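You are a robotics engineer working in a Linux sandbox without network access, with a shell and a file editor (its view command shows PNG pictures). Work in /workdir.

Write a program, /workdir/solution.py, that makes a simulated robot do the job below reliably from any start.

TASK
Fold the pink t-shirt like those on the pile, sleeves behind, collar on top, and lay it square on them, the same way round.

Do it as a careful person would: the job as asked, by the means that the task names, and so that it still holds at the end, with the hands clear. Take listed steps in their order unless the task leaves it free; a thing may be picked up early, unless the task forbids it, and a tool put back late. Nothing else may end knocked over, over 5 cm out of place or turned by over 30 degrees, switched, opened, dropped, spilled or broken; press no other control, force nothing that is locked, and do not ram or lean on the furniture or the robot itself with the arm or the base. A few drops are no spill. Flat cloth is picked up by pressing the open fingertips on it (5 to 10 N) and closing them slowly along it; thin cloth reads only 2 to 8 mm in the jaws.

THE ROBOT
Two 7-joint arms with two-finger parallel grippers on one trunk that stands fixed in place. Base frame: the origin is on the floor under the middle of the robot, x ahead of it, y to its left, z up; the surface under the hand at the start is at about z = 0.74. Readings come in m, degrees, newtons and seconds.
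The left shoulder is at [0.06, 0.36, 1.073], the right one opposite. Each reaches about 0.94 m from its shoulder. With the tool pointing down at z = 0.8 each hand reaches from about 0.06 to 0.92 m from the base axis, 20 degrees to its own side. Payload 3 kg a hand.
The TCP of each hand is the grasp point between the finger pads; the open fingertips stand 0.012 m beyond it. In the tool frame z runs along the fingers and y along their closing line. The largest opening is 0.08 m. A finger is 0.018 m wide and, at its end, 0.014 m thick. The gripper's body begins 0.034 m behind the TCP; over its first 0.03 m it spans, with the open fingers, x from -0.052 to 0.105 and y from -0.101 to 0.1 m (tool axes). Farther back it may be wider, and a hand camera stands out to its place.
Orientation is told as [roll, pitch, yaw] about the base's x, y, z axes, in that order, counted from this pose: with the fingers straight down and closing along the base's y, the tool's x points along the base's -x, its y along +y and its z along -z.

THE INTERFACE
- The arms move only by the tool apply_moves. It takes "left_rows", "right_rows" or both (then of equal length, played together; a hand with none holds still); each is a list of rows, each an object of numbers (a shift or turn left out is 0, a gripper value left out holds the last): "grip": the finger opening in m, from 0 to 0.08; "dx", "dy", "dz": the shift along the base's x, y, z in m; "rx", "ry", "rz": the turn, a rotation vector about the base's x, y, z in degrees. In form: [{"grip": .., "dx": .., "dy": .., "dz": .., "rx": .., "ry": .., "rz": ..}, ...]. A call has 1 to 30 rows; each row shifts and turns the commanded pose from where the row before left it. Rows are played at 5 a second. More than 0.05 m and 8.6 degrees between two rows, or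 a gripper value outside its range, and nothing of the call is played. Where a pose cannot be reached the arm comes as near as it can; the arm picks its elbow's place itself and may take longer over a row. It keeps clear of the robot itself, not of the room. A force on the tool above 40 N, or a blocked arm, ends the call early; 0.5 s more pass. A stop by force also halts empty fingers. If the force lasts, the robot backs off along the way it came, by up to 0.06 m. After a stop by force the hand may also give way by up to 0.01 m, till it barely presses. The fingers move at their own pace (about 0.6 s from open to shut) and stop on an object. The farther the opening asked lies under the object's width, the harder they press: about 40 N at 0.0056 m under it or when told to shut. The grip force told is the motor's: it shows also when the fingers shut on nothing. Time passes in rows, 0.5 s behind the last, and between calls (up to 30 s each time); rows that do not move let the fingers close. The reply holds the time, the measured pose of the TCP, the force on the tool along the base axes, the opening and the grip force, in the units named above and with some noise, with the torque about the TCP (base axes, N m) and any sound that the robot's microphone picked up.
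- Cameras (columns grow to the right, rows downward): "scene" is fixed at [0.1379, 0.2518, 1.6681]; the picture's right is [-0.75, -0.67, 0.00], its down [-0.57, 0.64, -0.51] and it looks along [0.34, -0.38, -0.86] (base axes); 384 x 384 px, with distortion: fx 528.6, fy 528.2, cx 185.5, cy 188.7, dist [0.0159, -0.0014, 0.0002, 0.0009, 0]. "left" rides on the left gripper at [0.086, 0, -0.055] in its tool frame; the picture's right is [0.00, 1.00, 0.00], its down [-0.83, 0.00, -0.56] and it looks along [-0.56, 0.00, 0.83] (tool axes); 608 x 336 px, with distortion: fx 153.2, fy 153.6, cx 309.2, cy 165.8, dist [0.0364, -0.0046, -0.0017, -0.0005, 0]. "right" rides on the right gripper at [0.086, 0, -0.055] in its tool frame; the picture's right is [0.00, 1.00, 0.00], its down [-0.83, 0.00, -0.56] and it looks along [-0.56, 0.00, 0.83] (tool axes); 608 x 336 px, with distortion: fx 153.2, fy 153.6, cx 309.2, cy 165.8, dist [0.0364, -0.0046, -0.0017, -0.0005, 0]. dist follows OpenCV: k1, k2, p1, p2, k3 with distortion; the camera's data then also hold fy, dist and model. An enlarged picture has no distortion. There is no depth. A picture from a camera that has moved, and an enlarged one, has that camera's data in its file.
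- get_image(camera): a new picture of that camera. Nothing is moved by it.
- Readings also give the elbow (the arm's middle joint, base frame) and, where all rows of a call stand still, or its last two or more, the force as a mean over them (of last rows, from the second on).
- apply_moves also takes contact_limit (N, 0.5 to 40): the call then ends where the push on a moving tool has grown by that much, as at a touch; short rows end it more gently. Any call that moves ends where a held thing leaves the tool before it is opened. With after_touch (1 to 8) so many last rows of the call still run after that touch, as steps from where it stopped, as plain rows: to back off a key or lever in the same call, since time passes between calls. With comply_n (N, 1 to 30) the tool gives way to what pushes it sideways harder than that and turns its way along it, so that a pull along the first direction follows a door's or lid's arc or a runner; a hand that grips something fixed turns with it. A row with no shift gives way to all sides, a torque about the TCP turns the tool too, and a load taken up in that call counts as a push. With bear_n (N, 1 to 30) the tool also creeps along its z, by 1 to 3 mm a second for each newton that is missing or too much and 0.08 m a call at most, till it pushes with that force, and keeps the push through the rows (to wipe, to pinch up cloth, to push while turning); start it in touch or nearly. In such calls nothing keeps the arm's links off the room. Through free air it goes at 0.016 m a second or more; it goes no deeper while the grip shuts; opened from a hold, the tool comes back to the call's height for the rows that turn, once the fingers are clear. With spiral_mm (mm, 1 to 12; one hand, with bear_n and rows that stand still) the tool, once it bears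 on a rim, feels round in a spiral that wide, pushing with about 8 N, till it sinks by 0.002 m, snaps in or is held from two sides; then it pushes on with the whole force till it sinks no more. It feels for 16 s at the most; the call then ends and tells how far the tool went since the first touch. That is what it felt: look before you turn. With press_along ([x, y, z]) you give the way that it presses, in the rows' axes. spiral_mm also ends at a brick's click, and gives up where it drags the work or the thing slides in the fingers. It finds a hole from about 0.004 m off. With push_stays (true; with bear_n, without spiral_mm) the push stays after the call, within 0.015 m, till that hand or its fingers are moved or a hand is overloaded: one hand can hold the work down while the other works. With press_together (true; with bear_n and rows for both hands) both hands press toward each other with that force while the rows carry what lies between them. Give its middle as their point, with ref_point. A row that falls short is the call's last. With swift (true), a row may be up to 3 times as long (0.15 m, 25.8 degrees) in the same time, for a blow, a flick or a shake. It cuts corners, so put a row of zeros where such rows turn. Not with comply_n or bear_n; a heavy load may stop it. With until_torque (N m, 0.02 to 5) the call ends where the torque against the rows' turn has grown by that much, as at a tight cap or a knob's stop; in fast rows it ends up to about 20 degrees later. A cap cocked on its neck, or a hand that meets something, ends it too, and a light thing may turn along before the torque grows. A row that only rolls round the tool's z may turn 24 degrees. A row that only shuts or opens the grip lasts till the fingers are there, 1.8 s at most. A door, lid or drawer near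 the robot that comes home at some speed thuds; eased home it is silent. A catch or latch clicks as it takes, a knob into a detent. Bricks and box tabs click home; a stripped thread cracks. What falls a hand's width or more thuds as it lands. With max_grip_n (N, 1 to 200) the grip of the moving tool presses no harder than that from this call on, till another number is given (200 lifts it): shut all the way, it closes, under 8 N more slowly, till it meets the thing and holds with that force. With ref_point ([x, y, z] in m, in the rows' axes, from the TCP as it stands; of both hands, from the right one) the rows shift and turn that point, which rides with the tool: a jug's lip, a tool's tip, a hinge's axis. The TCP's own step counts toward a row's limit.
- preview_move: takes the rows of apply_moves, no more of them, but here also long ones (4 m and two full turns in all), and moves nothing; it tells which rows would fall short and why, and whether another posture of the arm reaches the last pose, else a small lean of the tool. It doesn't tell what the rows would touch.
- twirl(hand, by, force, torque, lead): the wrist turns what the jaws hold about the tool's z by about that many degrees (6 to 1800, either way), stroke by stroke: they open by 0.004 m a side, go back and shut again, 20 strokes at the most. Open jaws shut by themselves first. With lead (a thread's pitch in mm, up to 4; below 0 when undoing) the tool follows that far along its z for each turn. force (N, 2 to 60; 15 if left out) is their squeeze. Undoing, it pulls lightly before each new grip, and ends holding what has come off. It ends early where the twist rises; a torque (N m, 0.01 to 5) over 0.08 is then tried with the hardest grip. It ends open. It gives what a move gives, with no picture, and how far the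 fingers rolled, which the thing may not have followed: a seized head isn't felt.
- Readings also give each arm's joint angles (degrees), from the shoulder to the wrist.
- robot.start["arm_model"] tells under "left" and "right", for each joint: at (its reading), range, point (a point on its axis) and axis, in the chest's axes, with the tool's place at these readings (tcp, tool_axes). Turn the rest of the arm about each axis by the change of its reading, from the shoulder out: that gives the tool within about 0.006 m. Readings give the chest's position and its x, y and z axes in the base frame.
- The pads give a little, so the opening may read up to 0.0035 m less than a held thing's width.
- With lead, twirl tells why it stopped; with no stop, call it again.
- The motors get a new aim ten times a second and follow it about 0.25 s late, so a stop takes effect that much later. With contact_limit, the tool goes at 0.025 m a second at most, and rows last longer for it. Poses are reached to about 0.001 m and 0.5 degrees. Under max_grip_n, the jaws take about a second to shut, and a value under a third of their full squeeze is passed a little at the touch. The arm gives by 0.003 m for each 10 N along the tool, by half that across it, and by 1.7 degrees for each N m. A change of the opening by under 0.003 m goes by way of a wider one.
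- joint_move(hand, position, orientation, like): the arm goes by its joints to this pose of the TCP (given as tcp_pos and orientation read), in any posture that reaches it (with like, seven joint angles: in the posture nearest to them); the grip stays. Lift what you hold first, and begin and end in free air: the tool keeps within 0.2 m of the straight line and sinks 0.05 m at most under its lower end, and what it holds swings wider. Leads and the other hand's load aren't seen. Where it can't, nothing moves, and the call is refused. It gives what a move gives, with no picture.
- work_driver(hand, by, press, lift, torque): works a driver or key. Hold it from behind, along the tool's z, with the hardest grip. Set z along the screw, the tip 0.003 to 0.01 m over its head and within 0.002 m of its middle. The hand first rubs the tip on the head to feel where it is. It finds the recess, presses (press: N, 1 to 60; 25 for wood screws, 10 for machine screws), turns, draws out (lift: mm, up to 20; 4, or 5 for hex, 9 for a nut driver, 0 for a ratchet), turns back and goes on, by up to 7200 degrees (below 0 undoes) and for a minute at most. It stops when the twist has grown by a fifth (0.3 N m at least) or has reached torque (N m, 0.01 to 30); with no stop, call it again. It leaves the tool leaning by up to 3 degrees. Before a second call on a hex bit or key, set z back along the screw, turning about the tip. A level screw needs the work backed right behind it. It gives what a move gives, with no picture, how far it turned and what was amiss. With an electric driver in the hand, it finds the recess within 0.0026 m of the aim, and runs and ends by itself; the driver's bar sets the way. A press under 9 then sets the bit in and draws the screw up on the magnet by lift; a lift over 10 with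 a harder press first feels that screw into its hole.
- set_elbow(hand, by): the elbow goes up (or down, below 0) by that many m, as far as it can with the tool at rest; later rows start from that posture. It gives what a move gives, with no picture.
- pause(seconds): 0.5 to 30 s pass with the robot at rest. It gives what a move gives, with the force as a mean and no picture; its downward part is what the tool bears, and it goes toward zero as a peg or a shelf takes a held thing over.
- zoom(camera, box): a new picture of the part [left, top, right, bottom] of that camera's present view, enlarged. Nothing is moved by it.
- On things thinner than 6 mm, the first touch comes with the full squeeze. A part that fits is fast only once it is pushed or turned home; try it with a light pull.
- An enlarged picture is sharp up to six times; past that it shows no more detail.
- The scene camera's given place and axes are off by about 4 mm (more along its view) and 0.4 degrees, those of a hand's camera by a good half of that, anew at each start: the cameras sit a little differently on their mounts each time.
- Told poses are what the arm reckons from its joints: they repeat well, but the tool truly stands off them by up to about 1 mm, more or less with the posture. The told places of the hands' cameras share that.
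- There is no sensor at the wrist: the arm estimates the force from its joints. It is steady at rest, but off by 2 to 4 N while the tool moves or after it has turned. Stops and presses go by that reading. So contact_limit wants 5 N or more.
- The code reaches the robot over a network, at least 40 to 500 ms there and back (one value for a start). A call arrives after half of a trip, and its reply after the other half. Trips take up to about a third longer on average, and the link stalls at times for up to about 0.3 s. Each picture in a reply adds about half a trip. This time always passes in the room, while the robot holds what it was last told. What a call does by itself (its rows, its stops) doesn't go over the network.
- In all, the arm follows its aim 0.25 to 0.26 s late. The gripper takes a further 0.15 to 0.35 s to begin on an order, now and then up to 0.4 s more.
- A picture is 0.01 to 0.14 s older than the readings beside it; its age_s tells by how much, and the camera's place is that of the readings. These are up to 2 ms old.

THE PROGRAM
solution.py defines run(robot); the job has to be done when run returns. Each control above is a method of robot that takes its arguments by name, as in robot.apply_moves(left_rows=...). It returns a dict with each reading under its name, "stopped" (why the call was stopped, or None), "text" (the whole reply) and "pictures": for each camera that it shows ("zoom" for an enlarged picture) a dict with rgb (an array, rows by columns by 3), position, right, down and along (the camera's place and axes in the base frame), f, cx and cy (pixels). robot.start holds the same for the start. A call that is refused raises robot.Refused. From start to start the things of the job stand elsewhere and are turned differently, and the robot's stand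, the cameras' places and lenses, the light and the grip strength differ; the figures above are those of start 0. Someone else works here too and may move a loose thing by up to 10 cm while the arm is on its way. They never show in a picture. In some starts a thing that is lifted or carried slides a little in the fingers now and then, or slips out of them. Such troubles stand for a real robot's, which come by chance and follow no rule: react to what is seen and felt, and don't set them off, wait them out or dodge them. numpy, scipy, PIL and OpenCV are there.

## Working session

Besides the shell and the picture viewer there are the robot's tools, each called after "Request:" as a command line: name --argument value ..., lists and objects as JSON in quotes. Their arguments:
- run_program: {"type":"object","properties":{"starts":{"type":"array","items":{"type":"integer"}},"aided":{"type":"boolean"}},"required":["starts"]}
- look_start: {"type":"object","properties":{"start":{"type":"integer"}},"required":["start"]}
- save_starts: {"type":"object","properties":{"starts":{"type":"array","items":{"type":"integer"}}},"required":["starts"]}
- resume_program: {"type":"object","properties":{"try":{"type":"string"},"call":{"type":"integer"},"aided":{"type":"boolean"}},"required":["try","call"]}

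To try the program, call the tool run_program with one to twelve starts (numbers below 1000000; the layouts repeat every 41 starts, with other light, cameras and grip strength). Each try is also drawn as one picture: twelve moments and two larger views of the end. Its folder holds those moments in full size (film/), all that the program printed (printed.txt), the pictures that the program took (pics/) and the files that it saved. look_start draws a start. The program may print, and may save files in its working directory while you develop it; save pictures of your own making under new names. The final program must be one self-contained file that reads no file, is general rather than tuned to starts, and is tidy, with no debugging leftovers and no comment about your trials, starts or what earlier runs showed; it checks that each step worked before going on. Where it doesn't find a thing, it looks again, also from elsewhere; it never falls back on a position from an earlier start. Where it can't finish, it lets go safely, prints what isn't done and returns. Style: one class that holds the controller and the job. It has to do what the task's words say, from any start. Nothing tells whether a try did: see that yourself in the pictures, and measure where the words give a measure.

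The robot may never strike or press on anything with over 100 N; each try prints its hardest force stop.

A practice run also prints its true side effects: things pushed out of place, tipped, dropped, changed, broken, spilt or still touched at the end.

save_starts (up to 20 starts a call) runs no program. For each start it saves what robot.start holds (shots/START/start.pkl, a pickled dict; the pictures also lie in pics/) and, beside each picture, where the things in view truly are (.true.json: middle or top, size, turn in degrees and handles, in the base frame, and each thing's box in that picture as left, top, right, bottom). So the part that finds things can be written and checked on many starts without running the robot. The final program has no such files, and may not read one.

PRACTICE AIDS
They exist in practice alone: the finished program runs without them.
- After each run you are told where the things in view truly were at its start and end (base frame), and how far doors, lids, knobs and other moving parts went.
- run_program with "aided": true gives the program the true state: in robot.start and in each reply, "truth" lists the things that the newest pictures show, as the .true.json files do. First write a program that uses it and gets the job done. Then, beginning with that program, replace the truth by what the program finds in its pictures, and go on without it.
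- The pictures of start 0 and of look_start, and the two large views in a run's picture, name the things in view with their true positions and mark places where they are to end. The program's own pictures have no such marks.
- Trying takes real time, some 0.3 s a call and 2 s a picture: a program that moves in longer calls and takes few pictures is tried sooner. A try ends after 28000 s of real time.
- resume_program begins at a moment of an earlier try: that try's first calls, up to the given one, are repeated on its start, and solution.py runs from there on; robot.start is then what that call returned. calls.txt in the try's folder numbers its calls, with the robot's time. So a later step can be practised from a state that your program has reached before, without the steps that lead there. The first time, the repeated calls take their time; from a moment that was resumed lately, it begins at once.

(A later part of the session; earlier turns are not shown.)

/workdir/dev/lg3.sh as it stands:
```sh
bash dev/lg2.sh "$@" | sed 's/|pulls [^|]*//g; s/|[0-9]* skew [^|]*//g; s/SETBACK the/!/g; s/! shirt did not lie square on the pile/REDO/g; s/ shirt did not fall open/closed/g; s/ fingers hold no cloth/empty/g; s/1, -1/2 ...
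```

```bash
cd /workdir && ls runs | tail -15; ls runs/050_start416 | head -80; cat dev/mk.sh; cat src/j5.py; cat dev/lg4.sh
```

```text
047_start145
048_start145
049_start145
050_start411
050_start414
050_start415
050_start416
050_start417
050_start419
050_start420
050_start421
050_start423
050_start425
050_start432
050_start438
calls.txt
film
film.png
log.txt
pics
printed.txt
solution.py
v01_survey_l.pkl
v01_survey_l.png
v02_survey_r.pkl
v02_survey_r.png
v03_draw_out_r.pkl
v03_draw_out_r.png
v04_survey_l.pkl
v04_survey_l.png
v05_survey_r.pkl
v05_survey_r.png
v06_survey_l.pkl
v06_survey_l.png
v07_survey_r.pkl
v07_survey_r.png
v08_survey_l.pkl
v08_survey_l.png
v09_survey_r.pkl
v09_survey_r.png
v10_survey_l.pkl
v10_survey_l.png
v11_survey_r.pkl
v11_survey_r.png
v12_survey_l.pkl
v12_survey_l.png
v13_survey_r.pkl
v13_survey_r.png
v14_survey_l.pkl
v14_survey_l.png
v15_survey_r.pkl
v15_survey_r.png
v16_survey_l.pkl
v16_survey_l.png
v17_survey_r.pkl
v17_survey_r.png
v18_survey_l.pkl
v18_survey_l.png
v19_survey_r.pkl
v19_survey_r.png
v20_survey_l.pkl
v20_survey_l.png
v21_survey_r.pkl
v21_survey_r.png
v22_stack_r.pkl
v22_stack_r.png
v23_check_stack_r.pkl
v23_check_stack_r.png
v24_survey_l.pkl
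v24_survey_l.png
v25_survey_r.pkl
v25_survey_r.png
v26_draw_out_r.pkl
v26_draw_out_r.png
v27_survey_l.pkl
v27_survey_l.png
v28_survey_r.pkl
v28_survey_r.png
v29_survey_l.pkl
v29_survey_l.png
v30_survey_r.pkl
v30_survey_r.png
v31_survey_l.pkl
v31_survey_l.png
v32_survey_r.pkl
v32_survey_r.png
v33_survey_l.pkl
v33_survey_l.png
v34_survey_r.pkl
v34_survey_r.png
v35_survey_l.pkl
v35_survey_l.png
v36_survey_r.pkl
v36_survey_r.png
v37_survey_l.pkl
# mk.sh ['python setup statements using s'] : build the dev solution
cd /workdir; cat src/core.py src/dev.py src/j5.py > solution.py
if [ -n "$1" ]; then head -1 dev/lay.py >> solution.py; printf 'def lay(s,k): s.table=LAY[k][0]; s.pile=Frame(LAY[k][1],heading(LAY[k][2]))\ndef setup(s):\n    %s\nJ.setup=setup\n' "$1" >> solution.py; fi
class J(Dev):
    limit = 260
    def job(s):
        s.setup(); s.work(); s.tr('end')
    def setup(s): pass
    def step(s): return s.robot.t > s.limit or super().step()
def run(robot): J(robot).job()
bash dev/lg3.sh "$@" | sed "s/ STOP  \[[^|]*/ reach/g; s/ lay [^|]* O|/ O|/g; s/|[0-9]* lay [^|]*//g; s/|[0-9]* unwind \(.\)[^|]*/|u\1/g; s/ take / /g; s/|[0-9]* \(bear\|moved\) [^|]*//g" | cut -c1-1600
```

```bash
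cd /workdir && sed -n 420,800p src/core.py
```

```text
        along, across = (sight.outline / up).real, (sight.outline / out).real
        return Flank(*sight.outline[[np.argmax(across - 1.2 * along), np.argmax(across + 0.3 * along)]], up, out)

    def hull(self, sight, tolerance):
        """The shirt's outermost corners, in their order round it."""
        cells = cv2.approxPolyDP(cv2.convexHull(self.cells(sight.outline)), tolerance / CELL, True)[:, 0]
        return GRID[cells[:, 1], cells[:, 0]]

    @staticmethod
    def find_collar(sight, rough):
        """The middle of the stretch of outline near this Frame that is most like the collar, and its misfit."""
        edge = np.r_[NECKLINE[:0:-1].conj(), NECKLINE]
        run = np.r_[0, np.cumsum(abs(np.diff(edge)))]
        model = np.interp(np.arange(0.02, run[-1] - 0.02, CELL), run, edge)
        ring = sight.outline
        stretches = ring[(np.arange(len(ring))[:, None] + np.arange(len(model))) % len(ring)]
        middles, centred = stretches.mean(axis=1, keepdims=True), model - model.mean()
        axes = unit((stretches - middles) @ centred.conj())[:, None]
        errors = (stretches - middles) / axes - centred
        misfit = np.sqrt((abs(errors) ** 2).mean(axis=1) + 4 * (abs(errors[:, 8:] - errors[:, :-8]) ** 2).mean(axis=1))
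        places = (middles - model.mean() * axes)[:, 0]
        misfit += (abs(places - rough.at) > 0.045) | (abs(bearing(axes[:, 0] / rough.axis)) > 18)
        return places[np.argmin(misfit)], misfit.min()

    @staticmethod
    def rectangle(half):
        return np.array([half, -half.conjugate(), -half, half.conjugate()])

    def viewpoint(self, y):
        """A pose from which a hand's camera sees the table's whole depth around this y."""
        near = 0.3 if self.table is None else self.table.real
        pitch = np.interp(near, [0.22, 0.42], [19, 4])
        return Aim(0.57 + 1j * y, 1.27, 0.0, -np.radians(pitch) + 0j, 0.08)

    def survey(self, z=CLOTH_Z):
        """Look down with both empty hands, note where the pile is and return the shirt's Sight, if any."""
        for shift in (0, -0.12, 0.12):
            over_pile = np.clip(-0.3 if self.pile is None else self.pile.at.imag, -0.42, -0.28)
            self.move({LEFT: self.viewpoint(0.17 + shift), RIGHT: self.viewpoint(over_pile + shift)})
            self.unwind()
            pictures = [self.photograph(hand) for hand in HANDS]
            if self.table is None:
                self.table = self.find_table(pictures)
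            # After a setback, what lies on top of the pile may be the shirt itself.
            if self.pile is None or not self.setbacks:
                self.pile = self.find_pile(pictures[1]) or self.pile or self.find_pile(pictures[0])
            sight = self.pile and (self.find_shirt(pictures[0], z) or self.find_shirt(pictures[1], z))
            if sight:
                return sight
        if self.pile is None:
            raise Setback("the pile is not to be seen")
        return None

    # ------------------------------------------------------------------ room to work

    def off_pile(self, places):
        local = (places - self.pile.at) / self.pile.axis
        along, across = abs(local.real) - PILE_HALF.real, abs(local.imag) - PILE_HALF.imag
        return np.hypot(np.maximum(along, 0), np.maximum(across, 0)) + np.minimum(np.maximum(along, across), 0)

    def off_walls(self, places):
        gap = self.table + TABLE_SIZE - places
        return np.minimum(gap.real, gap.imag)

    def cloth_room(self, places):
        """How far cloth at these places stays from the table's edges and, which counts more, from the pile."""
        inside, gap = places - self.table, self.off_pile(places)
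        return least(inside.real, inside.imag, self.off_walls(places) - 0.03, gap - 0.03, 5 * gap - 0.09)

    def hand_room(self, hand, at, z, yaw):
        """How far the gripper stays from the walls, the pile and the robot's own body."""
        bulk = 0.17j + (0.13 if z < TABLE_Z + 0.42 else 0.08)      # high up, only the fingers point at the far wall
        room = least(abs(at - SHOULDER[hand]) - 0.345, at.real - 0.27, self.off_walls(at + bulk))
        if z < PILE_Z + 0.04:
            for corner in (0.04 + 0.102j, 0.04 - 0.102j, -0.04 + 0.102j, -0.04 - 0.102j, 0.052,
                           -0.105 + 0.05j, -0.105 - 0.05j, -0.105):
                room = np.minimum(room, 3 * (self.off_pile(at + corner * heading(yaw)) - 0.015))
        return room

    def free_room(self, hand, at, z, yaw):
        """The room for a pose in which the hand may lean outward, the more the higher it is."""
        lean = np.radians(np.interp(z - TABLE_Z, [0.02, 0.1, 0.3], [15, 40, 60]))
        spare = self.spare_reach(hand, at, z, lean * unit(at - SHOULDER[hand]))
        return np.minimum(self.hand_room(hand, at, z, yaw), spare)

    def pinch_room(self, hand, at, yaw):
        """The room for a pinch, and the lean it takes; both fingertips have to stay level."""
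        leans = np.radians([0, -8, 8, -16, 16, -24]).reshape(-1, *[1] * np.ndim(at * yaw))
        spare = self.spare_reach(hand, at, TOUCH_Z, leans * heading(yaw))
        lean = leans.ravel()[np.argmax(np.minimum(spare, 0), axis=0)]
        room = least(self.hand_room(hand, at, TOUCH_Z, yaw), spare.max(axis=0), (at - self.table).real - 0.008)
        return room, lean * heading(yaw)

    def arms_room(self, left, right):
        """Positive where each hand keeps clear of the other wrist and forearm, and neither reaches across."""
        span = abs(left - right)
        room = (np.interp(span, [0.15, 0.3], [32, 68]) - abs(bearing(left - right, 95) - 95)) * 0.002
        for hand, own, other in ((LEFT, left, right), (RIGHT, right, left)):
            local = (other - own) / unit(own - SHOULDER[hand])
            room = np.minimum(room, abs(local - np.minimum(local.real, 0)) - 0.08)
        # Splaying the hands makes room for the wrists, but not close to a shoulder, where a wrist is nearly straight.
        splay = np.interp(least(abs(left - SHOULDER[LEFT]), abs(right - SHOULDER[RIGHT])), [0.42, 0.52], [0.004, 0.032])
        return least(room, span - 0.135, self.wrist_gap(left, right) + splay)

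    def pair_room(self, left, right, closing=None):
        """The room for pinching two places at once, closing across their line unless told otherwise."""
        angle = bearing(left - right, 90)
        if closing is not None:
            angle = bearing(1j * closing, angle, 180)
        return least(self.pinch_room(LEFT, left, angle - 180)[0],
                     self.pinch_room(RIGHT, right, angle)[0], self.arms_room(left, right))

    def carry_room(self, left, right, z):
        """The room for holding the shirt at two places."""
        angle = bearing(left - right, 90)
        return least(self.free_room(LEFT, left, z, angle - 180), self.free_room(RIGHT, right, z, angle),
                     self.arms_room(left, right))

    def either_room(self, one, other, closing=None):
        return np.maximum(self.pair_room(one, other, closing), self.pair_room(other, one, closing))

    # ------------------------------------------------------------------ handling cloth

    def touching(self, hand, at, yaw, floor=0.0):
        """The Aim with both fingertips on the table, or on something `floor` higher."""
        tilt = self.pinch_room(hand, at, yaw)[1]
        return Aim(at, TOUCH_Z + floor + 0.0008 + 0.007 * abs(tilt), yaw, tilt)

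    def set_down_fingers(self, places, yaws, opening, floor=0.0):
        """Bring the open fingertips down on the cloth. True if they met it above the table."""
        aims = {hand: self.touching(hand, at, yaws[hand], floor)._replace(grip=opening) for hand, at in places.items()}
        above = [{hand: aim._replace(z=aim.z + height) for hand, aim in aims.items()} for height in (0.11, 0.03, 0.02)]
        self.move(*above)
        self.move(aims, contact_limit=7)
        return bool(self.state["stopped"])

    def pinch(self, places, yaws, opening=0.04, floor=0.0):
        self.slides = 0
        if self.set_down_fingers(places, yaws, opening, floor) or self.setbacks:
            self.nudge(places, {}, {}, {}, {"grip": 0.0}, bear_n=6)
        else:
            self.nudge(places, {"grip": 0.0})
        # With one hand holding on, a second try of the other would pull the cloth askew.
        if not any(self.holds(hand) for hand in places):
            self.nudge(places, {"dz": 0.015}, {"grip": opening + 0.01}, {"dz": -0.013})
            self.nudge(places, {}, {}, {}, {"grip": 0.0}, bear_n=7)
        self.check_hold(places)

    def holds(self, hand):
        return 0.0006 < self.state[hand + "_opening"] < 0.03 and self.state[hand + "_grip_force"] > 3

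    def check_hold(self, hands=HANDS):
        if not all(self.holds(hand) for hand in hands):
            raise Setback("the fingers hold no cloth")

    def pinch_pair(self, left, right, closing=None, opening=0.04):
        """Pinch with both hands, closing across their line unless told otherwise."""
        angle = bearing(left - right, 90)
        yaw = angle if closing is None else bearing(1j * closing, angle, 180)
        self.twist = yaw - angle
        self.pinch({LEFT: left, RIGHT: right}, {LEFT: yaw - 180, RIGHT: yaw}, opening)

    def let_go(self, away, opening=0.016):
        """Open a little, slip off the cloth in this direction and rise."""
        self.nudge(HANDS, {"grip": opening})
        off = {hand: self.pose(hand) for hand in HANDS}
        off = {hand: aim._replace(at=aim.at + 0.026 * away, z=aim.z + 0.007) for hand, aim in off.items()}
        self.move(off, {hand: aim._replace(z=aim.z + 0.083, grip=0.035) for hand, aim in off.items()}, speed=0.11)

    @staticmethod
    def grasp_place(sight, corner, radius=0.028):
        """A place just inside the outline, next to this corner."""
        tip = sight.outline[np.argmin(abs(sight.outline - corner))]
        return sight.points[abs(sight.points - tip) < radius].mean()

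    # ------------------------------------------------------------------ spreading the shirt

    def middle(self):
        """A place over the free part of the table that both hands reach with ease."""
        return complex(np.clip(self.table.real + 0.17, 0.5, 0.6), max(self.pile.at.imag + 0.38, 0.1))

    def draw_out(self, sight):
        """Hang the shirt from one tip, trail it on the table and take its lowest tip as well."""
        tips = sight.outline[::3]
        outward = unit(tips - np.array([sight.points[abs(sight.points - tip) < 0.05].mean() for tip in tips]))
        places, yaws = tips - 0.014 * outward, bearing(1j * outward, -70, 180)
        room = self.pinch_room(LEFT, places, yaws)[0]
        best = np.argmax(abs(tips - sight.points.mean()) - 10 * (room < 0))
        if room[best] < 0:
            raise Setback("the shirt is out of reach")
        self.pinch({LEFT: places[best]}, {LEFT: yaws[best]})
        middle = self.middle()
        end = complex(middle.real, min(middle.imag + 0.27, (self.table + TABLE_SIZE).imag - 0.175))
        self.move({LEFT: self.pose(LEFT)._replace(z=TABLE_Z + 0.25)}, {LEFT: Aim(middle, TABLE_Z + 0.66, -90)})
        self.move({LEFT: Aim(end - 0.34j, TABLE_Z + 0.58, -90)}, {LEFT: Aim(end, TABLE_Z + 0.24, -90)}, speed=0.2)
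        self.unwind(15)
        self.check_hold([LEFT])
        trail = self.find_shirt(self.photograph(RIGHT))
        if trail is None or trail.outline.imag.min() > end.imag - 0.2:
            raise Setback("the shirt did not fall open")
        behind = trail.outline[trail.outline.imag < end.imag]
        tip = behind[np.argmax(abs(behind - end))]
        place = self.grasp_place(trail, tip)
        yaws = bearing(place - tip, 90, 180) + np.array([0, -30, 30, -60, 60, -90])
        fits = self.pinch_room(RIGHT, place, yaws)[0] > 0
        if not fits.any():
            raise Setback("the shirt's lowest tip is out of reach")
        self.pinch({RIGHT: place}, {RIGHT: yaws[np.argmax(fits)]})
        self.twist = 0.0

    def lift_taut(self, depth, longest, slant=0.0, pull=None):
        """Raise the held shirt till it hangs free and draw the hands apart, at most till they feel this pull."""
        start, at = self.bar(), complex(0.58, self.middle().imag)
        span = np.sqrt(start.span ** 2 + start.slant ** 2 - slant ** 2) - 0.005
        at += 1j * min(self.off_walls(at + 0.5j * longest) - 0.175, 0)
        bar = Bar(at, TABLE_Z + depth + 0.08, np.clip(start.angle, 50, 110), span, slant)
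        self.nudge(HANDS, {"dz": 0.03}, {"dz": 0.045})
        if pull:
            self.carry(bar)
            self.check_hold()
            self.carry(bar._replace(span=max(longest, span + 0.01)), contact_limit=pull)
            self.note("taut", span, self.bar().span)
            longest = self.bar().span - 0.02 - 0.002 * pull
        bar = bar._replace(span=longest)
        self.carry(bar)
        self.check_hold()
        return bar

    def plan_lay(self, bar, shape, pairs, side, finish):
        """Where to lay the hanging shirt down: the hands' last Bar, the way they drag it and how far.

        shape and pairs (to be pinched next) are told along that bar and back from it.
        """
        depth = shape.imag.max()
        x, y, angle = (part.ravel() for part in np.meshgrid(
            np.arange(0.28, 0.92, 0.01), np.arange(-0.15, 0.5, 0.02), np.arange(30, 161, 5)))
        at, along = x + 1j * y, heading(angle)
        drag = side * 1j * along

        def laid(point):
            return at + point.real * along - point.imag * drag

        def hands(back, height):
            return self.carry_room(*(laid(side * bar.span / 2 + 1j * back) for side in (1, -1)), TOUCH_Z + 0.013 + height)

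        strokes = depth + np.arange(-0.08, 0.141, 0.02)
        starts = np.array([np.minimum(hands(back, depth), self.off_pile(laid(1j * back)) - 0.15) for back in strokes])
        stroke = strokes[np.maximum(np.cumprod(starts > 0, axis=0).sum(axis=0) - 1, 0)]
        room = least(starts[0], hands(depth / 2, depth / 2), hands(finish[-1][0] - 0.025, finish[-1][1]),
                     *(hands(*station[:2]) for station in finish))
        cloth = least(*(self.cloth_room(laid(point) - 0.01) for point in shape))
        score = 8 * np.minimum(room, 0) + np.minimum(room, 0.01) + 3 * np.minimum(cloth, 0.015) + 0.5 * stroke
        for one, other in pairs:
            score += 0.6 * np.minimum(self.either_room(laid(one), laid(other)), 0.02)
        score -= 0.05 * abs(laid(shape.mean()) - self.middle()) + 6e-4 * abs(angle - 88)
        best = np.argmax(score)
        self.note("lay", at[best], angle[best], side, "room", room[best], "cloth", cloth[best], "stroke", stroke[best])
        return bar._replace(at=at[best], z=TOUCH_Z + 0.013, angle=angle[best]), drag[best], stroke[best]

    def lay(self, bar, shape, pairs, side, finish):
        """Lower the hanging shirt on a slope so that it trails out flat, and let go."""
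        end, drag, stroke = self.plan_lay(bar, shape, pairs, side, finish)
        depth, outward = shape.imag.max(), 40 * (side > 0)
        slope = [(stroke, depth + 0.02, 1, outward), (stroke - 0.015, depth - 0.03, 1, outward)] + finish
        self.carry(*(end._replace(at=end.at - back * drag, z=end.z + height, slant=share * bar.slant,
                                  tilt=-drag * np.radians(lean)) for back, height, share, lean in slope), speed=0.2)
        self.check_hold()
        self.let_go(drag)

    def open_out(self, sight):
        """Take the shirt by two far ends and lay it down, which leaves it doubled over at most once."""
        self.up, self.halved, self.lays = None, False, []
        self.draw_out(sight)
        bar = self.lift_taut(0.37, 0.58, pull=5)
        shape = np.array([-bar.span / 2, bar.span / 2, 0.25 + 0.25j, -0.1 + 0.33j, 0.1 + 0.33j, -0.25 + 0.2j])
        self.lay(bar, shape, [(0.26 + 0.22j, -0.1 + 0.27j)], -1, LAY_LOOSELY)
        self.lays.append("ends")

    @staticmethod
    def face_down(sight, one, other):
        """How far the hands have to turn to take these corners so that the shirt comes to lie on its face.

        Returns that angle, and 1 if the left hand then has the first corner, else -1.
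        """
        # A shirt that lies on the robot's side of the hands is turned over by lifting it and laying it down.
        turns_over = ((sight.points.mean() - one) / (one - other)).imag > 0
        order = 1 if turns_over == (sight.flower is not None) else -1
        return abs(bearing(order * (one - other), 95) - 95), order

    def take_edge(self, sight, one, other, name):
        """Pinch these corners. Returns 1 if the left hand has the first, else -1; None if it slid the shirt instead."""
        turn, order = self.face_down(sight, one, other)
        order = order if turn < (115 if sight.flower is None else 105 if name == "side" else 60) else -order
        places = [self.grasp_place(sight, corner) for corner in (one, other)[::order]]
        rim = self.hull(sight, 0.02)
        presses = 0.62 * np.r_[rim, (rim + np.roll(rim, 1)) / 2] + 0.38 * sight.points.mean()
        if self.make_room(sight, presses, lambda moved: self.pair_room(*map(moved, places))):
            return None
        self.lays.append(name)
        self.note("take", name)
        self.pinch_pair(*places)
        return order

    def lay_by_side(self, sight, flank):
        """Hang the shirt from a sleeve and the hem corner below it, and lay it out toward the robot."""
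        collar = self.take_edge(sight, flank.sleeve, flank.hem, "side")
        if collar:
            bar = self.lift_taut(0.46, 0.342, collar * 0.05)
            shape = np.array([-0.18, 0.18, 0.27 + 0.21j, 0.24 + 0.32j, 0.06 + 0.47j, -0.26 + 0.32j])
            shape = collar * shape.real + 1j * shape.imag
            self.lay(bar, shape, [shape[:2], shape[-2:] - 0.03j], 1, LAY_DOWN)

    def lay_by_edge(self, sight, one, other, name):
        """Hang the shirt from two neighbouring corners, best those of the hem, and lay it out toward the robot."""
        if self.take_edge(sight, one, other, name):
            bar = self.lift_taut(0.46, 0.55, pull=7)
            shape = np.array([bar.span / 2, 0.25 + 0.33j, 0.06 + 0.46j])
            self.lay(bar, np.r_[shape, -shape.conj()], [shape[:2]], 1, LAY_DOWN)

    def spread(self, sight, match):
        """Lay the shirt down anew by the edge that promises most."""
        def turn(flank):
            return self.face_down(sight, flank.hem, flank.sleeve)[0]

        if len(self.lays) > 6:
            return self.open_out(sight)
        # The other sleeve may show halfway up the side.
        flank = min(self.find_flanks(sight, 105) or self.find_flanks(sight, 55)[:1], key=turn, default=None)
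        if flank and sight.flower is not None and turn(flank) < 105:
            return self.lay_by_side(sight, flank)
        sides = [self.flank_of(sight, match.collar.axis, side) for side in match.sides]
        if match.overlap > 0.82 and abs(sides[0].hem - sides[-1].hem) > 0.26:
            # Pleats that one way of hanging leaves in the cloth fall out in the other.
            if "hem" in self.lays[-1:] or (sight.flower is not None and match.overlap > 0.87):
                return self.lay_by_edge(sight, *min(sides, key=turn)[:2], "side")
            return self.lay_by_edge(sight, sides[0].hem, sides[1].hem, "hem")
        if flank:
            return self.lay_by_side(sight, flank)
        # Just laid down by its ends, the shirt has its free corners toward the robot.
        corners = self.hull(sight, 0.03)
        edge = min(zip(corners, np.roll(corners, 1)),
                   key=lambda edge: abs(abs(edge[0] - edge[1]) - 0.345) + 0.35 * sum(edge).real)
        if self.lays == ["ends"] and 0.24 < abs(edge[0] - edge[1]) < 0.45:
            return self.lay_by_edge(sight, *edge, "corners")
        return self.open_out(sight)

    # ------------------------------------------------------------------ folding

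    def plan_slide(self, sight, presses, need, turn_cost):
        """Where to press on the shirt, and how to shift and turn it about its middle to give need(move) room."""
        middle = sight.points.mean()
        x, y, turn = (part.ravel() for part in np.meshgrid(
            np.arange(-0.2, 0.201, 0.0125), np.arange(-0.32, 0.321, 0.02), np.arange(-195, 196, 7.5)))
        shift = x + 1j * y
        worthwhile = abs(shift) + 0.003 * abs(turn) > 0.03

        def moved(place, share=1.0, pick=slice(None)):
            return middle + share * shift[pick] + (place - middle) * heading(share * turn[pick])

        cloth = least(0.01, *(self.cloth_room(moved(place, share)) + 0.02 * (share < 1)
                              for place in self.hull(sight, 0.008) for share in (0.33, 0.67, 1)))
        room = np.minimum(need(moved), 0.025)
        gain = 3 * room + 3 * np.minimum(room, 0) + 2 * cloth - 0.1 * abs(shift) - turn_cost * abs(turn)
        goal = np.argmax(gain)
        # A slide that makes no room yet counts by how near it comes to the best one.
        gain = np.where(room >= min(room[goal], 0.003) - 0.005, gain,
                        gain[goal] - 0.12 + 2 * cloth - 0.3 * abs(shift - shift[goal]) - 1e-3 * abs(turn - turn[goal]))
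        spread = 0.52 * abs(presses - presses[:, None]).max()
        presses = [place for place in presses if (abs(sight.points - place) < 0.025).sum() * CELL ** 2 > 0.0017]
        pairs = [(left, right) for left in presses for right in presses
                 if abs(left - right) > spread and self.pair_room(left, right) >= 0]
        for picks in np.array_split(np.argsort(-gain), 40) if pairs else []:
            scores = np.array([
                gain[picks] + 0.2 * abs(left - right) + ((left + right - 2 * middle) * shift[picks].conj()).real / 2
                - 100 * (least(*(self.pair_room(moved(left, share, picks), moved(right, share, picks))
                                 for share in (0.33, 0.67, 1))) < 0) for left, right in pairs])
            if scores.max() > -50:
                pair, pick = pairs[np.argmax(scores.max(axis=1))], picks[np.argmax(scores.max(axis=0))]
                self.note("slide", shift[pick], turn[pick], room[pick], cloth[pick], "span", abs(np.subtract(*pair)), "goal", shift[goal], turn[goal], room[goal])
                if room[pick] > -0.03 or worthwhile[pick]:
                    return dict(zip(HANDS, pair)), shift[pick], turn[pick]
```

```bash
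cd /workdir && sed -n 800,1143p src/core.py
```

```text
                    return dict(zip(HANDS, pair)), shift[pick], turn[pick]
                break
        # Where two hands find no room, the left one draws the shirt along.
        ahead = middle + np.minimum(abs(shift), 0.05) * unit(shift)
        free = least(*(self.pinch_room(LEFT, ahead + share * shift, -90)[0] for share in (0, 1))) > 0
        picks = np.flatnonzero(free & worthwhile & (abs(turn) < 25))
        if not len(picks):
            raise Setback("the shirt lies where the hands cannot slide it")
        pick = picks[np.argmax(gain[picks])]
        self.note("slide1", shift[pick], turn[pick], room[pick], cloth[pick], "goal", shift[goal], turn[goal], room[goal])
        return {LEFT: ahead[pick]}, shift[pick], turn[pick]

    def make_room(self, sight, presses, need, turn_cost=1e-3):
        """Slide the shirt under the fingertips if need(move) finds no room where it lies. True if it was slid."""
        room = need(lambda place: place)
        if room > 0.012 * self.setbacks - 0.008 - 0.004 * self.slides:
            return False
        if self.slides > 3:
            raise Setback("the shirt does not slide as it should")
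        self.note("need", room)
        places, shift, turn = self.plan_slide(sight, presses, need, turn_cost)
        if abs(shift) < 0.015 and turn == 0 and room > -0.03:
            return False
        self.slides += 1
        angle, middle = bearing(places[LEFT] - places[RIGHT], 90) if RIGHT in places else 90, sight.points.mean()
        self.set_down_fingers(places, {LEFT: angle - 180, RIGHT: angle}, 0.045 if RIGHT in places else 0.08)
        self.nudge(places, {}, {}, {}, bear_n=5)
        down = {hand: self.pose(hand) for hand in places}
        self.move(*({hand: self.touching(hand, middle + share * shift + (aim.at - middle) * heading(share * turn),
                                         aim.yaw + share * turn)._replace(z=aim.z) for hand, aim in down.items()}
                    for share in np.linspace(0, 1, 3 + int(abs(turn) / 15))[1:]), speed=0.12, bear_n=5)
        self.nudge(places, {"dz": 0.03}, {"dz": 0.045})
        self.up = self.up and self.up * heading(turn)
        return True

    def turn_over(self, pulls, radii, outward, rest):
        """Pull the held edge outward, swing it over on these radii, bring it down `rest` above the table and let go."""
        held = {hand: self.pose(hand) for hand in HANDS}
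        start = {hand: Aim(aim.at + pull * outward, aim.z + 0.008, aim.yaw)
                 for (hand, aim), pull in zip(held.items(), pulls)}
        if max(pulls) > 0:
            self.move(start, speed=0.12)
        self.move(*({hand: self.leaning(hand, aim.at - outward * radius * (1 - np.cos(np.pi * share)),
                                        TOUCH_Z + rest * share + 0.78 * max(radius.real, 0.05) * np.sin(np.pi * share),
                                        aim.yaw, outward * np.radians(25) * max(2 * share - 1, 0))
                     for (hand, aim), radius in zip(start.items(), radii)} for share in np.linspace(0, 1, 8)[1:]),
                  speed=0.16)
        self.check_hold()
        self.let_go(-outward)

    def plan_side_fold(self, sight, match):
        """If the shirt lies smooth on its face with a side still out, the plan for folding that in.

        It holds the collar, the Flank, the fold's Frame and how far to pull hem and sleeve outward first.
        """
        (collar, misfit), up = self.find_collar(sight, match.collar), match.collar.axis
        self.note("match", match.overlap, match.sides, misfit, float(bearing(up)), sight.flower is not None) if match.overlap > 0.8 else None
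        if sight.flower is not None or match.overlap < max(0.878, 0.815 + 8 * misfit) or misfit > 0.0135:
            return None
        # The side nearest to the robot comes last in this loop, and is the one to fold.
        for side in sorted(match.sides, key=lambda side: side * (up * heading(30)).imag):
            flank = self.flank_of(sight, up, side)
            tips, out = np.array([flank.hem, flank.sleeve]) - collar, flank.out
            faults = (tips / up).real + 1j * (tips / out).real - [HEM_CORNER, SLEEVE_TIP]
            if (abs(faults.real) > [0.055, 0.075]).any() or (faults.imag < [-0.075, -0.09]).any():
                self.note("faults", faults)
                return None
        if len(match.sides) == 2:
            low = flank.hem - (HEM_CORNER.imag - HEM_WIDTH / 2 + 0.008) * out
            # Corners that lie a little short have slack to be pulled out, unless a sleeve droops or is tucked under.
            slack = np.maximum(-faults.imag, 0) * [1, "side" in self.lays[-1:] and faults[1].imag > -0.04]
            high = flank.sleeve - ((tips[1] / out).real + slack[1] - TOP_WIDTH / 2 + 0.007) * out
            return collar, flank, Frame(low, unit(high - low)), np.minimum(slack + 0.01, 0.045)
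        along, across = ((sight.outline - collar) / up).real, ((sight.outline - collar) / out).real
        folded = (across < 0) & (along > -0.42) & (along < -0.06)
        edge, stray = self.fit_line(sight.outline[folded][np.argsort(along[folded])])
        half = ((collar - edge.at) / edge.axis * up / out).real
        self.note("edge", stray, half)
        if stray > 0.007 or not 0.075 < half < 0.111:
            return None
        # A hem corner that lies nearer than it should is ruffled, and has that much slack.
        corner = (flank.hem - edge.at) / edge.axis
        slack = max(HEM_CORNER.imag + HEM_WIDTH / 2 - abs(corner.imag) - 0.014, 0)
        low = edge.at + corner.real * edge.axis + (HEM_WIDTH - slack / 2) * out
        high = collar + np.clip(half, TOP_WIDTH - half, TOP_WIDTH + 0.008 - half) * out
        return collar, flank, Frame(low, unit(high - low)), np.zeros(2)

    def fold_side(self, sight, collar, flank, fold, pulls):
        """Fold one side in, with its sleeve."""
        out = flank.out * fold.axis / flank.up
        places = np.array([self.grasp_place(sight, corner) for corner in (flank.hem, flank.sleeve)])
        # Pinching draws the whole shirt a little toward the hands, and the bend takes up cloth.
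        # The sleeve is drawn toward the hem, which tucks the shoulder in.
        radii = ((places - fold.at) / out).real - 0.02 + np.array([0, 0.0075]) * fold.axis / out
        if (flank.up * heading(30)).imag > 0:
            places, radii, pulls = places[::-1], radii[::-1], pulls[::-1]

        def need(moved):
            closing = moved(out) - moved(0j)
            return least(self.pair_room(*map(moved, places), closing),
                         self.carry_room(*map(moved, places + pulls * out), TOUCH_Z) + 0.01,
                         self.pair_room(*map(moved, places + (pulls - 2 * radii) * out), closing) + 0.02)

        self.up = fold.axis
        if not self.make_room(sight, collar + PRESSES * flank.up, need):
            self.pinch_pair(*places, out)
            self.note("pulls", pulls) if pulls.any() else None
            self.turn_over(pulls, radii, out, 0.015)

    def fit_box(self, sight, axis):
        """Frame and size of the rectangle round a folded shirt whose sides run roughly along the axis."""
        local = (sight.outline - sight.points.mean()) / axis
        beside = abs(local.real) < np.ptp(local.real) / 2 - 0.045
        sides = [local[beside & (sign * local.imag > 0)] for sign in (1, -1)]
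        axis *= unit(sum(self.fit_line(side[np.argsort(side.real)])[0].axis for side in sides))
        local = sight.outline / axis
        low, high = (complex(*np.percentile([local.real, local.imag], share, axis=1)) for share in (2, 98))
        return Frame((low + high) / 2 * axis, axis), high - low

    def fold_across(self, sight, strip, size):
        """Fold the strip's upper half onto the lower one, away from the robot, which brings the collar on top."""
        local = (sight.points - strip.at) / strip.axis
        chest = local[abs(local.real - size.real / 2 + 0.065) < 0.02].imag
        middle, half = (chest.max() + chest.min()) / 2, np.ptp(chest) / 2 - 0.019
        threads = [local.real[abs(local.imag - middle - across) < 0.008] for across in (-half, half, -0.055, 0.055)]
        corners = np.array([threads[0].max(), threads[1].max()]) - 0.026 + 1j * (middle + np.array([-half, half]))
        # The fold follows the weave, which lies a little askew.
        skew = (threads[3].max() + threads[3].min() - threads[2].max() - threads[2].min()) / 0.22
        self.note("skew", skew)
        radii = 2 * PILE_HALF.real - size.real / 2 + corners.real - np.clip(0.6 * skew, -0.06, 0.06) * np.array([-half, half])
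        places, pulls = strip.at + corners * strip.axis, np.array([0, 0.04, 0.08, 0.12])

        def rooms(moved):
            """The room for each of the distances by which the held strip could first be pulled nearer."""
            stages = [[[moved(place) for place in places + (pull - share * radii) * strip.axis]
                       for share in (0, 1, 2.1)] for pull in pulls]
            return np.array([least(self.carry_room(*start, TOUCH_Z), self.pair_room(*crease),
                                   self.carry_room(*end, TOUCH_Z), 0.03) for start, crease, end in stages])

        if self.make_room(sight, strip.at + (0.235 + PRESSES) * strip.axis,
                          lambda moved: least(self.pair_room(*map(moved, places)), rooms(moved).max(axis=0)), 2e-4):
            return
        self.pinch_pair(*places, strip.axis, 0.046)
        self.halved, self.up = True, -strip.axis
        pull = pulls[np.argmax(rooms(lambda place: place))]
        self.turn_over((pull, pull), radii, strip.axis, 0.022)

    # ------------------------------------------------------------------ stacking

    def over_pile(self, span, offset, height, lean=0):
        """The Bar across the pile, this far ahead of its middle, or as near to that as the left hand reaches."""
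        # The shirt creeps ahead a little if the pile is slid back under it afterwards.
        at, axis = self.pile.at - 0.005 * unit(self.pile_astray()), self.pile.axis
        middles = at + offset * axis + np.arange(0, 0.25, 0.002) * unit(SHOULDER[LEFT] - at)
        lefts = middles + 0.5j * span * axis
        reached = self.spare_reach(LEFT, lefts, PILE_Z + height, unit(lefts - SHOULDER[LEFT])) > -0.007
        return Bar(middles[np.argmax(reached)], PILE_Z + height, bearing(1j * axis, 90), span,
                   tilt=np.radians(lean) * axis)

    def slide_pile(self, shift, covered=False):
        """Press on the middle of the pile with the right hand and slide it."""
        # Level fingertips catch on the bare pile, whereas one corner of them would ruffle the shirt that covers it.
        if covered:
            aim, force = Aim(self.pile.at, PILE_Z + 0.02, bearing(shift, 90, 180), 0j, 0.08), 27
        else:
            aim, force = Aim(self.pile.at, PILE_Z + 0.014, 45, np.radians(15) + 0j, 0.0), 12
        self.move(*({RIGHT: aim._replace(z=aim.z + height)} for height in (0.11, 0.03, 0.02)))
        self.move({RIGHT: aim}, contact_limit=7)
        for push in (force / 2, force):
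            self.nudge([RIGHT], {}, {}, {}, {}, bear_n=push, press_along=DOWN)
        self.st("bear")
        start = self.pose(RIGHT)
        with suppress(Setback):
            self.move({RIGHT: start._replace(at=start.at + shift)}, speed=0.08, bear_n=force, press_along=DOWN)
        self.st("moved")
        self.pile = self.pile._replace(at=self.pile.at + self.pose(RIGHT).at - start.at)
        self.nudge([RIGHT], {"dz": 0.03}, {"dz": 0.045})
        self.note("pile slid", shift)

    def pile_astray(self):
        """The shift that takes a pile that was drawn nearer back to its place; 0 if it stands there."""
        shift = (self.pile_home or self.pile.at) - self.pile.at
        return shift if abs(shift) > 0.025 else 0

    def stack(self, sight, packet, size):
        """Lift the folded shirt by its fold and lay it on the pile, collar first. True if it then lies well."""
        corners = packet.at + self.rectangle(size / 2 - 0.014 - 0.022j)[1:3] * packet.axis
        presses = packet.at + self.rectangle(size / 2 - 0.04 - 0.03j) * packet.axis
        # A pile whose far left corner is beyond the left hand's reach is drawn nearer for the time.
        out = self.pile.at + PILE_HALF * self.pile.axis - SHOULDER[LEFT]
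        shift = (0.89 * unit(out) - out) * (abs(out) > 0.925)
        if self.make_room(sight, presses, lambda moved: least(self.pair_room(*map(moved, corners)),
                                                              self.off_pile(moved(packet.at) - shift) - 0.14), 2e-4):
            return False
        if shift:
            self.pile_home = self.pile_home or self.pile.at
            self.slide_pile(shift)
            return False
        self.pinch_pair(*corners, opening=0.05)
        start, length = self.bar(), size.real - 0.032
        self.carry(*(start._replace(at=start.at + 0.6 * length * (1 - np.cos(angle)) * packet.axis,
                                    z=start.z + length * np.sin(angle)) for angle in np.radians([20, 40, 60])),
                   start._replace(at=start.at + 0.4 * length * packet.axis, z=PILE_Z + length + 0.06), speed=0.15)
        self.check_hold()
        # Close to the robot the fingers lean backward, and draw the shirt along as they leave it.
        far = size.real / 2 + np.interp(self.pile.at.real, [0.41, 0.47], [0.004, -0.008])
        self.carry(self.over_pile(start.span, far + 0.04, length + 0.06), speed=0.15)
        self.check_hold()
        pile = self.find_pile(self.photograph(RIGHT, WHOLE_VIEW))
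        if pile and abs(pile.at - self.pile.at) + 0.1 * abs(pile.axis - self.pile.axis) > 0.025:
            self.note("PILE MOVED", pile)
            self.pile = pile
        slope = [(length + 0.04, length + 0.005, 0), (length, length - 0.008, 0), (0.08, 0.08, 15), (0.03, 0.042, 25),
                 (0, 0.03, 25)]
        self.carry(*(self.over_pile(start.span, far - length + back, height, lean)
                     for back, height, lean in slope), speed=0.1)
        self.check_hold()
        self.let_go(-self.pile.axis, 0.03)
        return self.finish()

    def inspect(self):
        """Look straight down on the pile. Returns the Sight of it all and the Frame of the shirt on top, if any."""
        self.move({LEFT: self.viewpoint(0.17),
                   RIGHT: Aim(self.pile.at, 1.18, bearing(1j * self.pile.axis, 90), grip=0.08)})
        self.unwind()
        picture = self.photograph(RIGHT)
        sight = self.find_shirt(picture, PILE_Z + 0.016)
        if sight is None:
            raise Setback("the pile is not to be seen")
        return sight, self.find_stacked(picture)

    def misfit_on_pile(self, sight, packet):
        """By how much the shirt strays from the pile's size, edges and direction."""
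        if packet is None:
            return np.inf
        local = (sight.outline - self.pile.at) / self.pile.axis
        edges = np.sort([[local.real, local.imag], [-local.real, -local.imag]])[..., -8]
        overhang = edges - [PILE_HALF.real, PILE_HALF.imag]
        collar = (packet.at + 0.115 * packet.axis - self.pile.at) / self.pile.axis
        error = max(overhang.max(), overhang.sum(axis=0).max() - 0.006, abs(packet.at - self.pile.at) - 0.008,
                    abs(collar.imag) - 0.007, 0.11 * abs(packet.axis - self.pile.axis))
        self.note("stack", error, (packet.at - self.pile.at) / self.pile.axis, float(bearing(packet.axis / self.pile.axis)), overhang.T.ravel())
        return error

    def finish(self):
        """Check the shirt on the pile and put a pile that was moved back. A shirt that lies badly is taken off."""
        sight, packet = self.inspect()
        time_left = TIME_LIMIT - self.state["t"]
        # While there is ample time to begin anew, only a shirt well within the tolerance is left lying.
        square = self.misfit_on_pile(sight, packet) < np.interp(time_left, [600, 1100], [0.024, 0.0185])
        for _ in range(3):
            if self.pile_astray() and (square or time_left < 300):
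                offset = packet.at - self.pile.at if packet else 0
                self.slide_pile(self.pile_astray() + 0.01 * unit(self.pile_astray()), covered=True)
                sight, packet = self.inspect()
                if packet:
                    self.pile = self.pile._replace(at=packet.at - offset)
                square = self.misfit_on_pile(sight, packet) < 0.024
        if not square and time_left >= 300:
            place = self.pile.at + 0.05 * unit(sight.points.mean() - self.pile.at)
            self.pinch({RIGHT: place}, {RIGHT: bearing(1j * self.pile.axis, 90)}, 0.06, PILE_Z - TABLE_Z + 0.002)
            self.up = None
            raise Setback("the shirt did not lie square on the pile")
        if not square:
            print("The shirt is on the pile, but does not lie square on it.")
        if self.pile_astray():
            print("The pile is not back in its place.")
        return True

    # ------------------------------------------------------------------ the job

    def step(self):
        """Look at the shirt and do what it needs next. True once it lies on the pile."""
        sight = self.survey(PACKET_Z if self.halved else CLOTH_Z)
        if sight is None:
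            if not self.halved:
                raise Setback("the shirt is not to be seen")
            return self.finish()
        if self.setbacks % 4 == 3:
            return self.open_out(sight)
        if self.up:
            box, size = self.fit_box(sight, self.up)
            fill = len(sight.points) * CELL ** 2 / (size.real * size.imag)
            self.note("box", box.at, float(bearing(box.axis)), size, fill, sight.flower and (sight.flower - box.at) / box.axis)
            if self.halved and size.real > 0.44:
                self.halved, box = False, box._replace(axis=-box.axis)
            if fill > (0.8 if self.halved else 0.85) and 0.178 < size.imag < 0.236:
                self.up = box.axis
                if self.halved and abs(size.real - 0.247) < 0.022 and sight.flower is not None:
                    return self.stack(sight, box, size)
                if size.real > 0.44 and not self.halved:
                    return self.fold_across(sight, box, size)
        match = self.match_shirt(sight)
        # Sliding the shirt into place for a fold ruffles it a little, which is no reason to begin anew.
        if self.up and self.slides:
            match = match._replace(overlap=match.overlap + 0.022)
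        self.up, self.halved = None, False
        plan = self.plan_side_fold(sight, match)
        return self.fold_side(sight, *plan) if plan else self.spread(sight, match)

    def put_down(self, hands):
        """Bring what these hands hold to the middle of the table."""
        middle = self.middle() + 0.05
        self.move({hand: self.pose(hand)._replace(z=max(self.pose(hand).z, TABLE_Z + 0.25)) for hand in HANDS})
        if len(hands) == 2:
            bar = Bar(middle, TABLE_Z + 0.5, 85, min(self.bar().span, 0.3))
            self.carry(bar, bar._replace(z=TABLE_Z + 0.11))
        else:
            way = {hand: Aim(middle + (0.03j if hand in hands else 0.26j) * side, TABLE_Z + 0.56, -90 * side)
                   for hand, side in SIDE.items()}
            self.move(way, {hand: way[hand]._replace(z=TABLE_Z + 0.11) for hand in hands})

    def let_go_safely(self):
        """Put down whatever the hands hold, open them and raise them."""
        laden = [hand for hand in HANDS if self.holds(hand) and self.pose(hand).z > PILE_Z]
        with suppress(Setback, self.robot.Refused):
            if laden:
                self.put_down(laden)
        for rows in ([{"dz": 0.02}], [{"grip": 0.03}], [{"dz": 0.04}, {"dz": 0.04, "grip": 0.06}]):
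            with suppress(Setback, self.robot.Refused):
                self.nudge(HANDS, *rows)

    def work(self):
        trouble = "the shirt would not fold neatly"
        while self.state["t"] < TIME_LIMIT and self.setbacks < 9:
            try:
                if self.step():
                    return
                self.setbacks = 0
            except (Setback, self.robot.Refused) as setback:
                trouble, self.setbacks = setback, self.setbacks + 1
                self.note("SETBACK", setback)
                self.let_go_safely()
        print("The shirt is not folded and stacked:", trouble)
        if self.pile_home and self.pile_astray():
            with suppress(Setback, self.robot.Refused):
                self.survey()
                self.slide_pile(self.pile_astray())
            self.let_go_safely()

    def note(self, *a):
        pass

    st = note
```

```bash
cd /workdir && cat src/dev.py; cut -c1-170 runs/050_start416/printed.txt | head -120
```

```text
import time, pickle, traceback
class Spy:
    def __init__(s, r): s.r = r; s.start = r.start; s.Refused = r.Refused; s.calls = 0; s.truth = None; s.t = r.start.get('t', 0)
    def __getattr__(s, n):
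        def f(**k):
            o = getattr(s.r, n)(**k); s.calls += 1; s.t = o.get('t', s.t)
            for t in o.get('truth') or []:
                if t['name'] == 'pink t-shirt': s.truth = t
            for p in o['pictures'].values(): p['truth'] = o.get('truth')
            if n != 'preview_move' and (o['stopped'] or 'out of reach' in o['text']): s.log('STOP', (o['stopped'] or '')[:110], [l for l in o['text'].split('\n') if 'reach' in l])
            return o
        return f
class Dev(ShirtFolder):
    def __init__(s, robot):
        super().__init__(Spy(robot)); s.t0 = time.time(); s.n = 0; s.robot.log = s.note
        if 'left_tcp_pos' not in s.state: s.state = s.robot.pause(seconds=0.5)
    def note(s, *a):
        f = lambda x: np.round(x, 3) if isinstance(x, (float, complex, np.ndarray)) else x
        print(f"[{s.robot.calls} t={s.robot.t:.0f} w={time.time()-s.t0:.0f}]", *map(f, a), file=open('log.txt', 'a'))
    def st(s, tag):
        t = s.state
        s.note(tag, *[f"{h[0]}:{np.round(t[h+'_tcp_pos'],4).tolist()} {[round(v) for v in t[h+'_orientation']]} q{[round(v) for v in t[h+'_joint angles'][0:5:2]+t[h+'_joint angles'][5:6]]} F{[round(v) for v in t[h+'_wrist_force']]} o={t[h+'_opening']}".replace(', ', ',') for h in HANDS])
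    def tr(s, tag):
        t = s.robot.truth
        if t: s.note(tag, 'OC', str(t['own_corners']).replace(' ', ''), 'N', t['neck'], 'C', str(t['corners']).replace(' ', ''), 'top', t['top_z'], 'open', t['lies_open'])
    def photograph(s, hand, *a):
        p = super().photograph(hand, *a); s.n += 1; name = f'v{s.n:02d}_{traceback.extract_stack()[-2].name.strip("<>").replace("listcomp","survey").replace("inspect","check_stack")}_{hand[0]}'
        p['table'] = s.table; p['pile'] = s.pile and tuple(s.pile); p['call'] = s.robot.calls
        cv2.imwrite(name + '.png', p['rgb'][..., ::-1]); pickle.dump(p, open(name + '.pkl', 'wb')); return p
    def survey(s, *a):
        o = super().survey(*a); s.note(f'survey v{s.n-1:02d}', 'area', len(o.points) * CELL ** 2, 'table', s.table, 'pile', s.pile.at, float(bearing(s.pile.axis))); s.tr(' '); return o
    def pinch(s, *a, **k):
        try: super().pinch(*a, **k)
        finally: s.st('pinch'); s.tr(' ')
```

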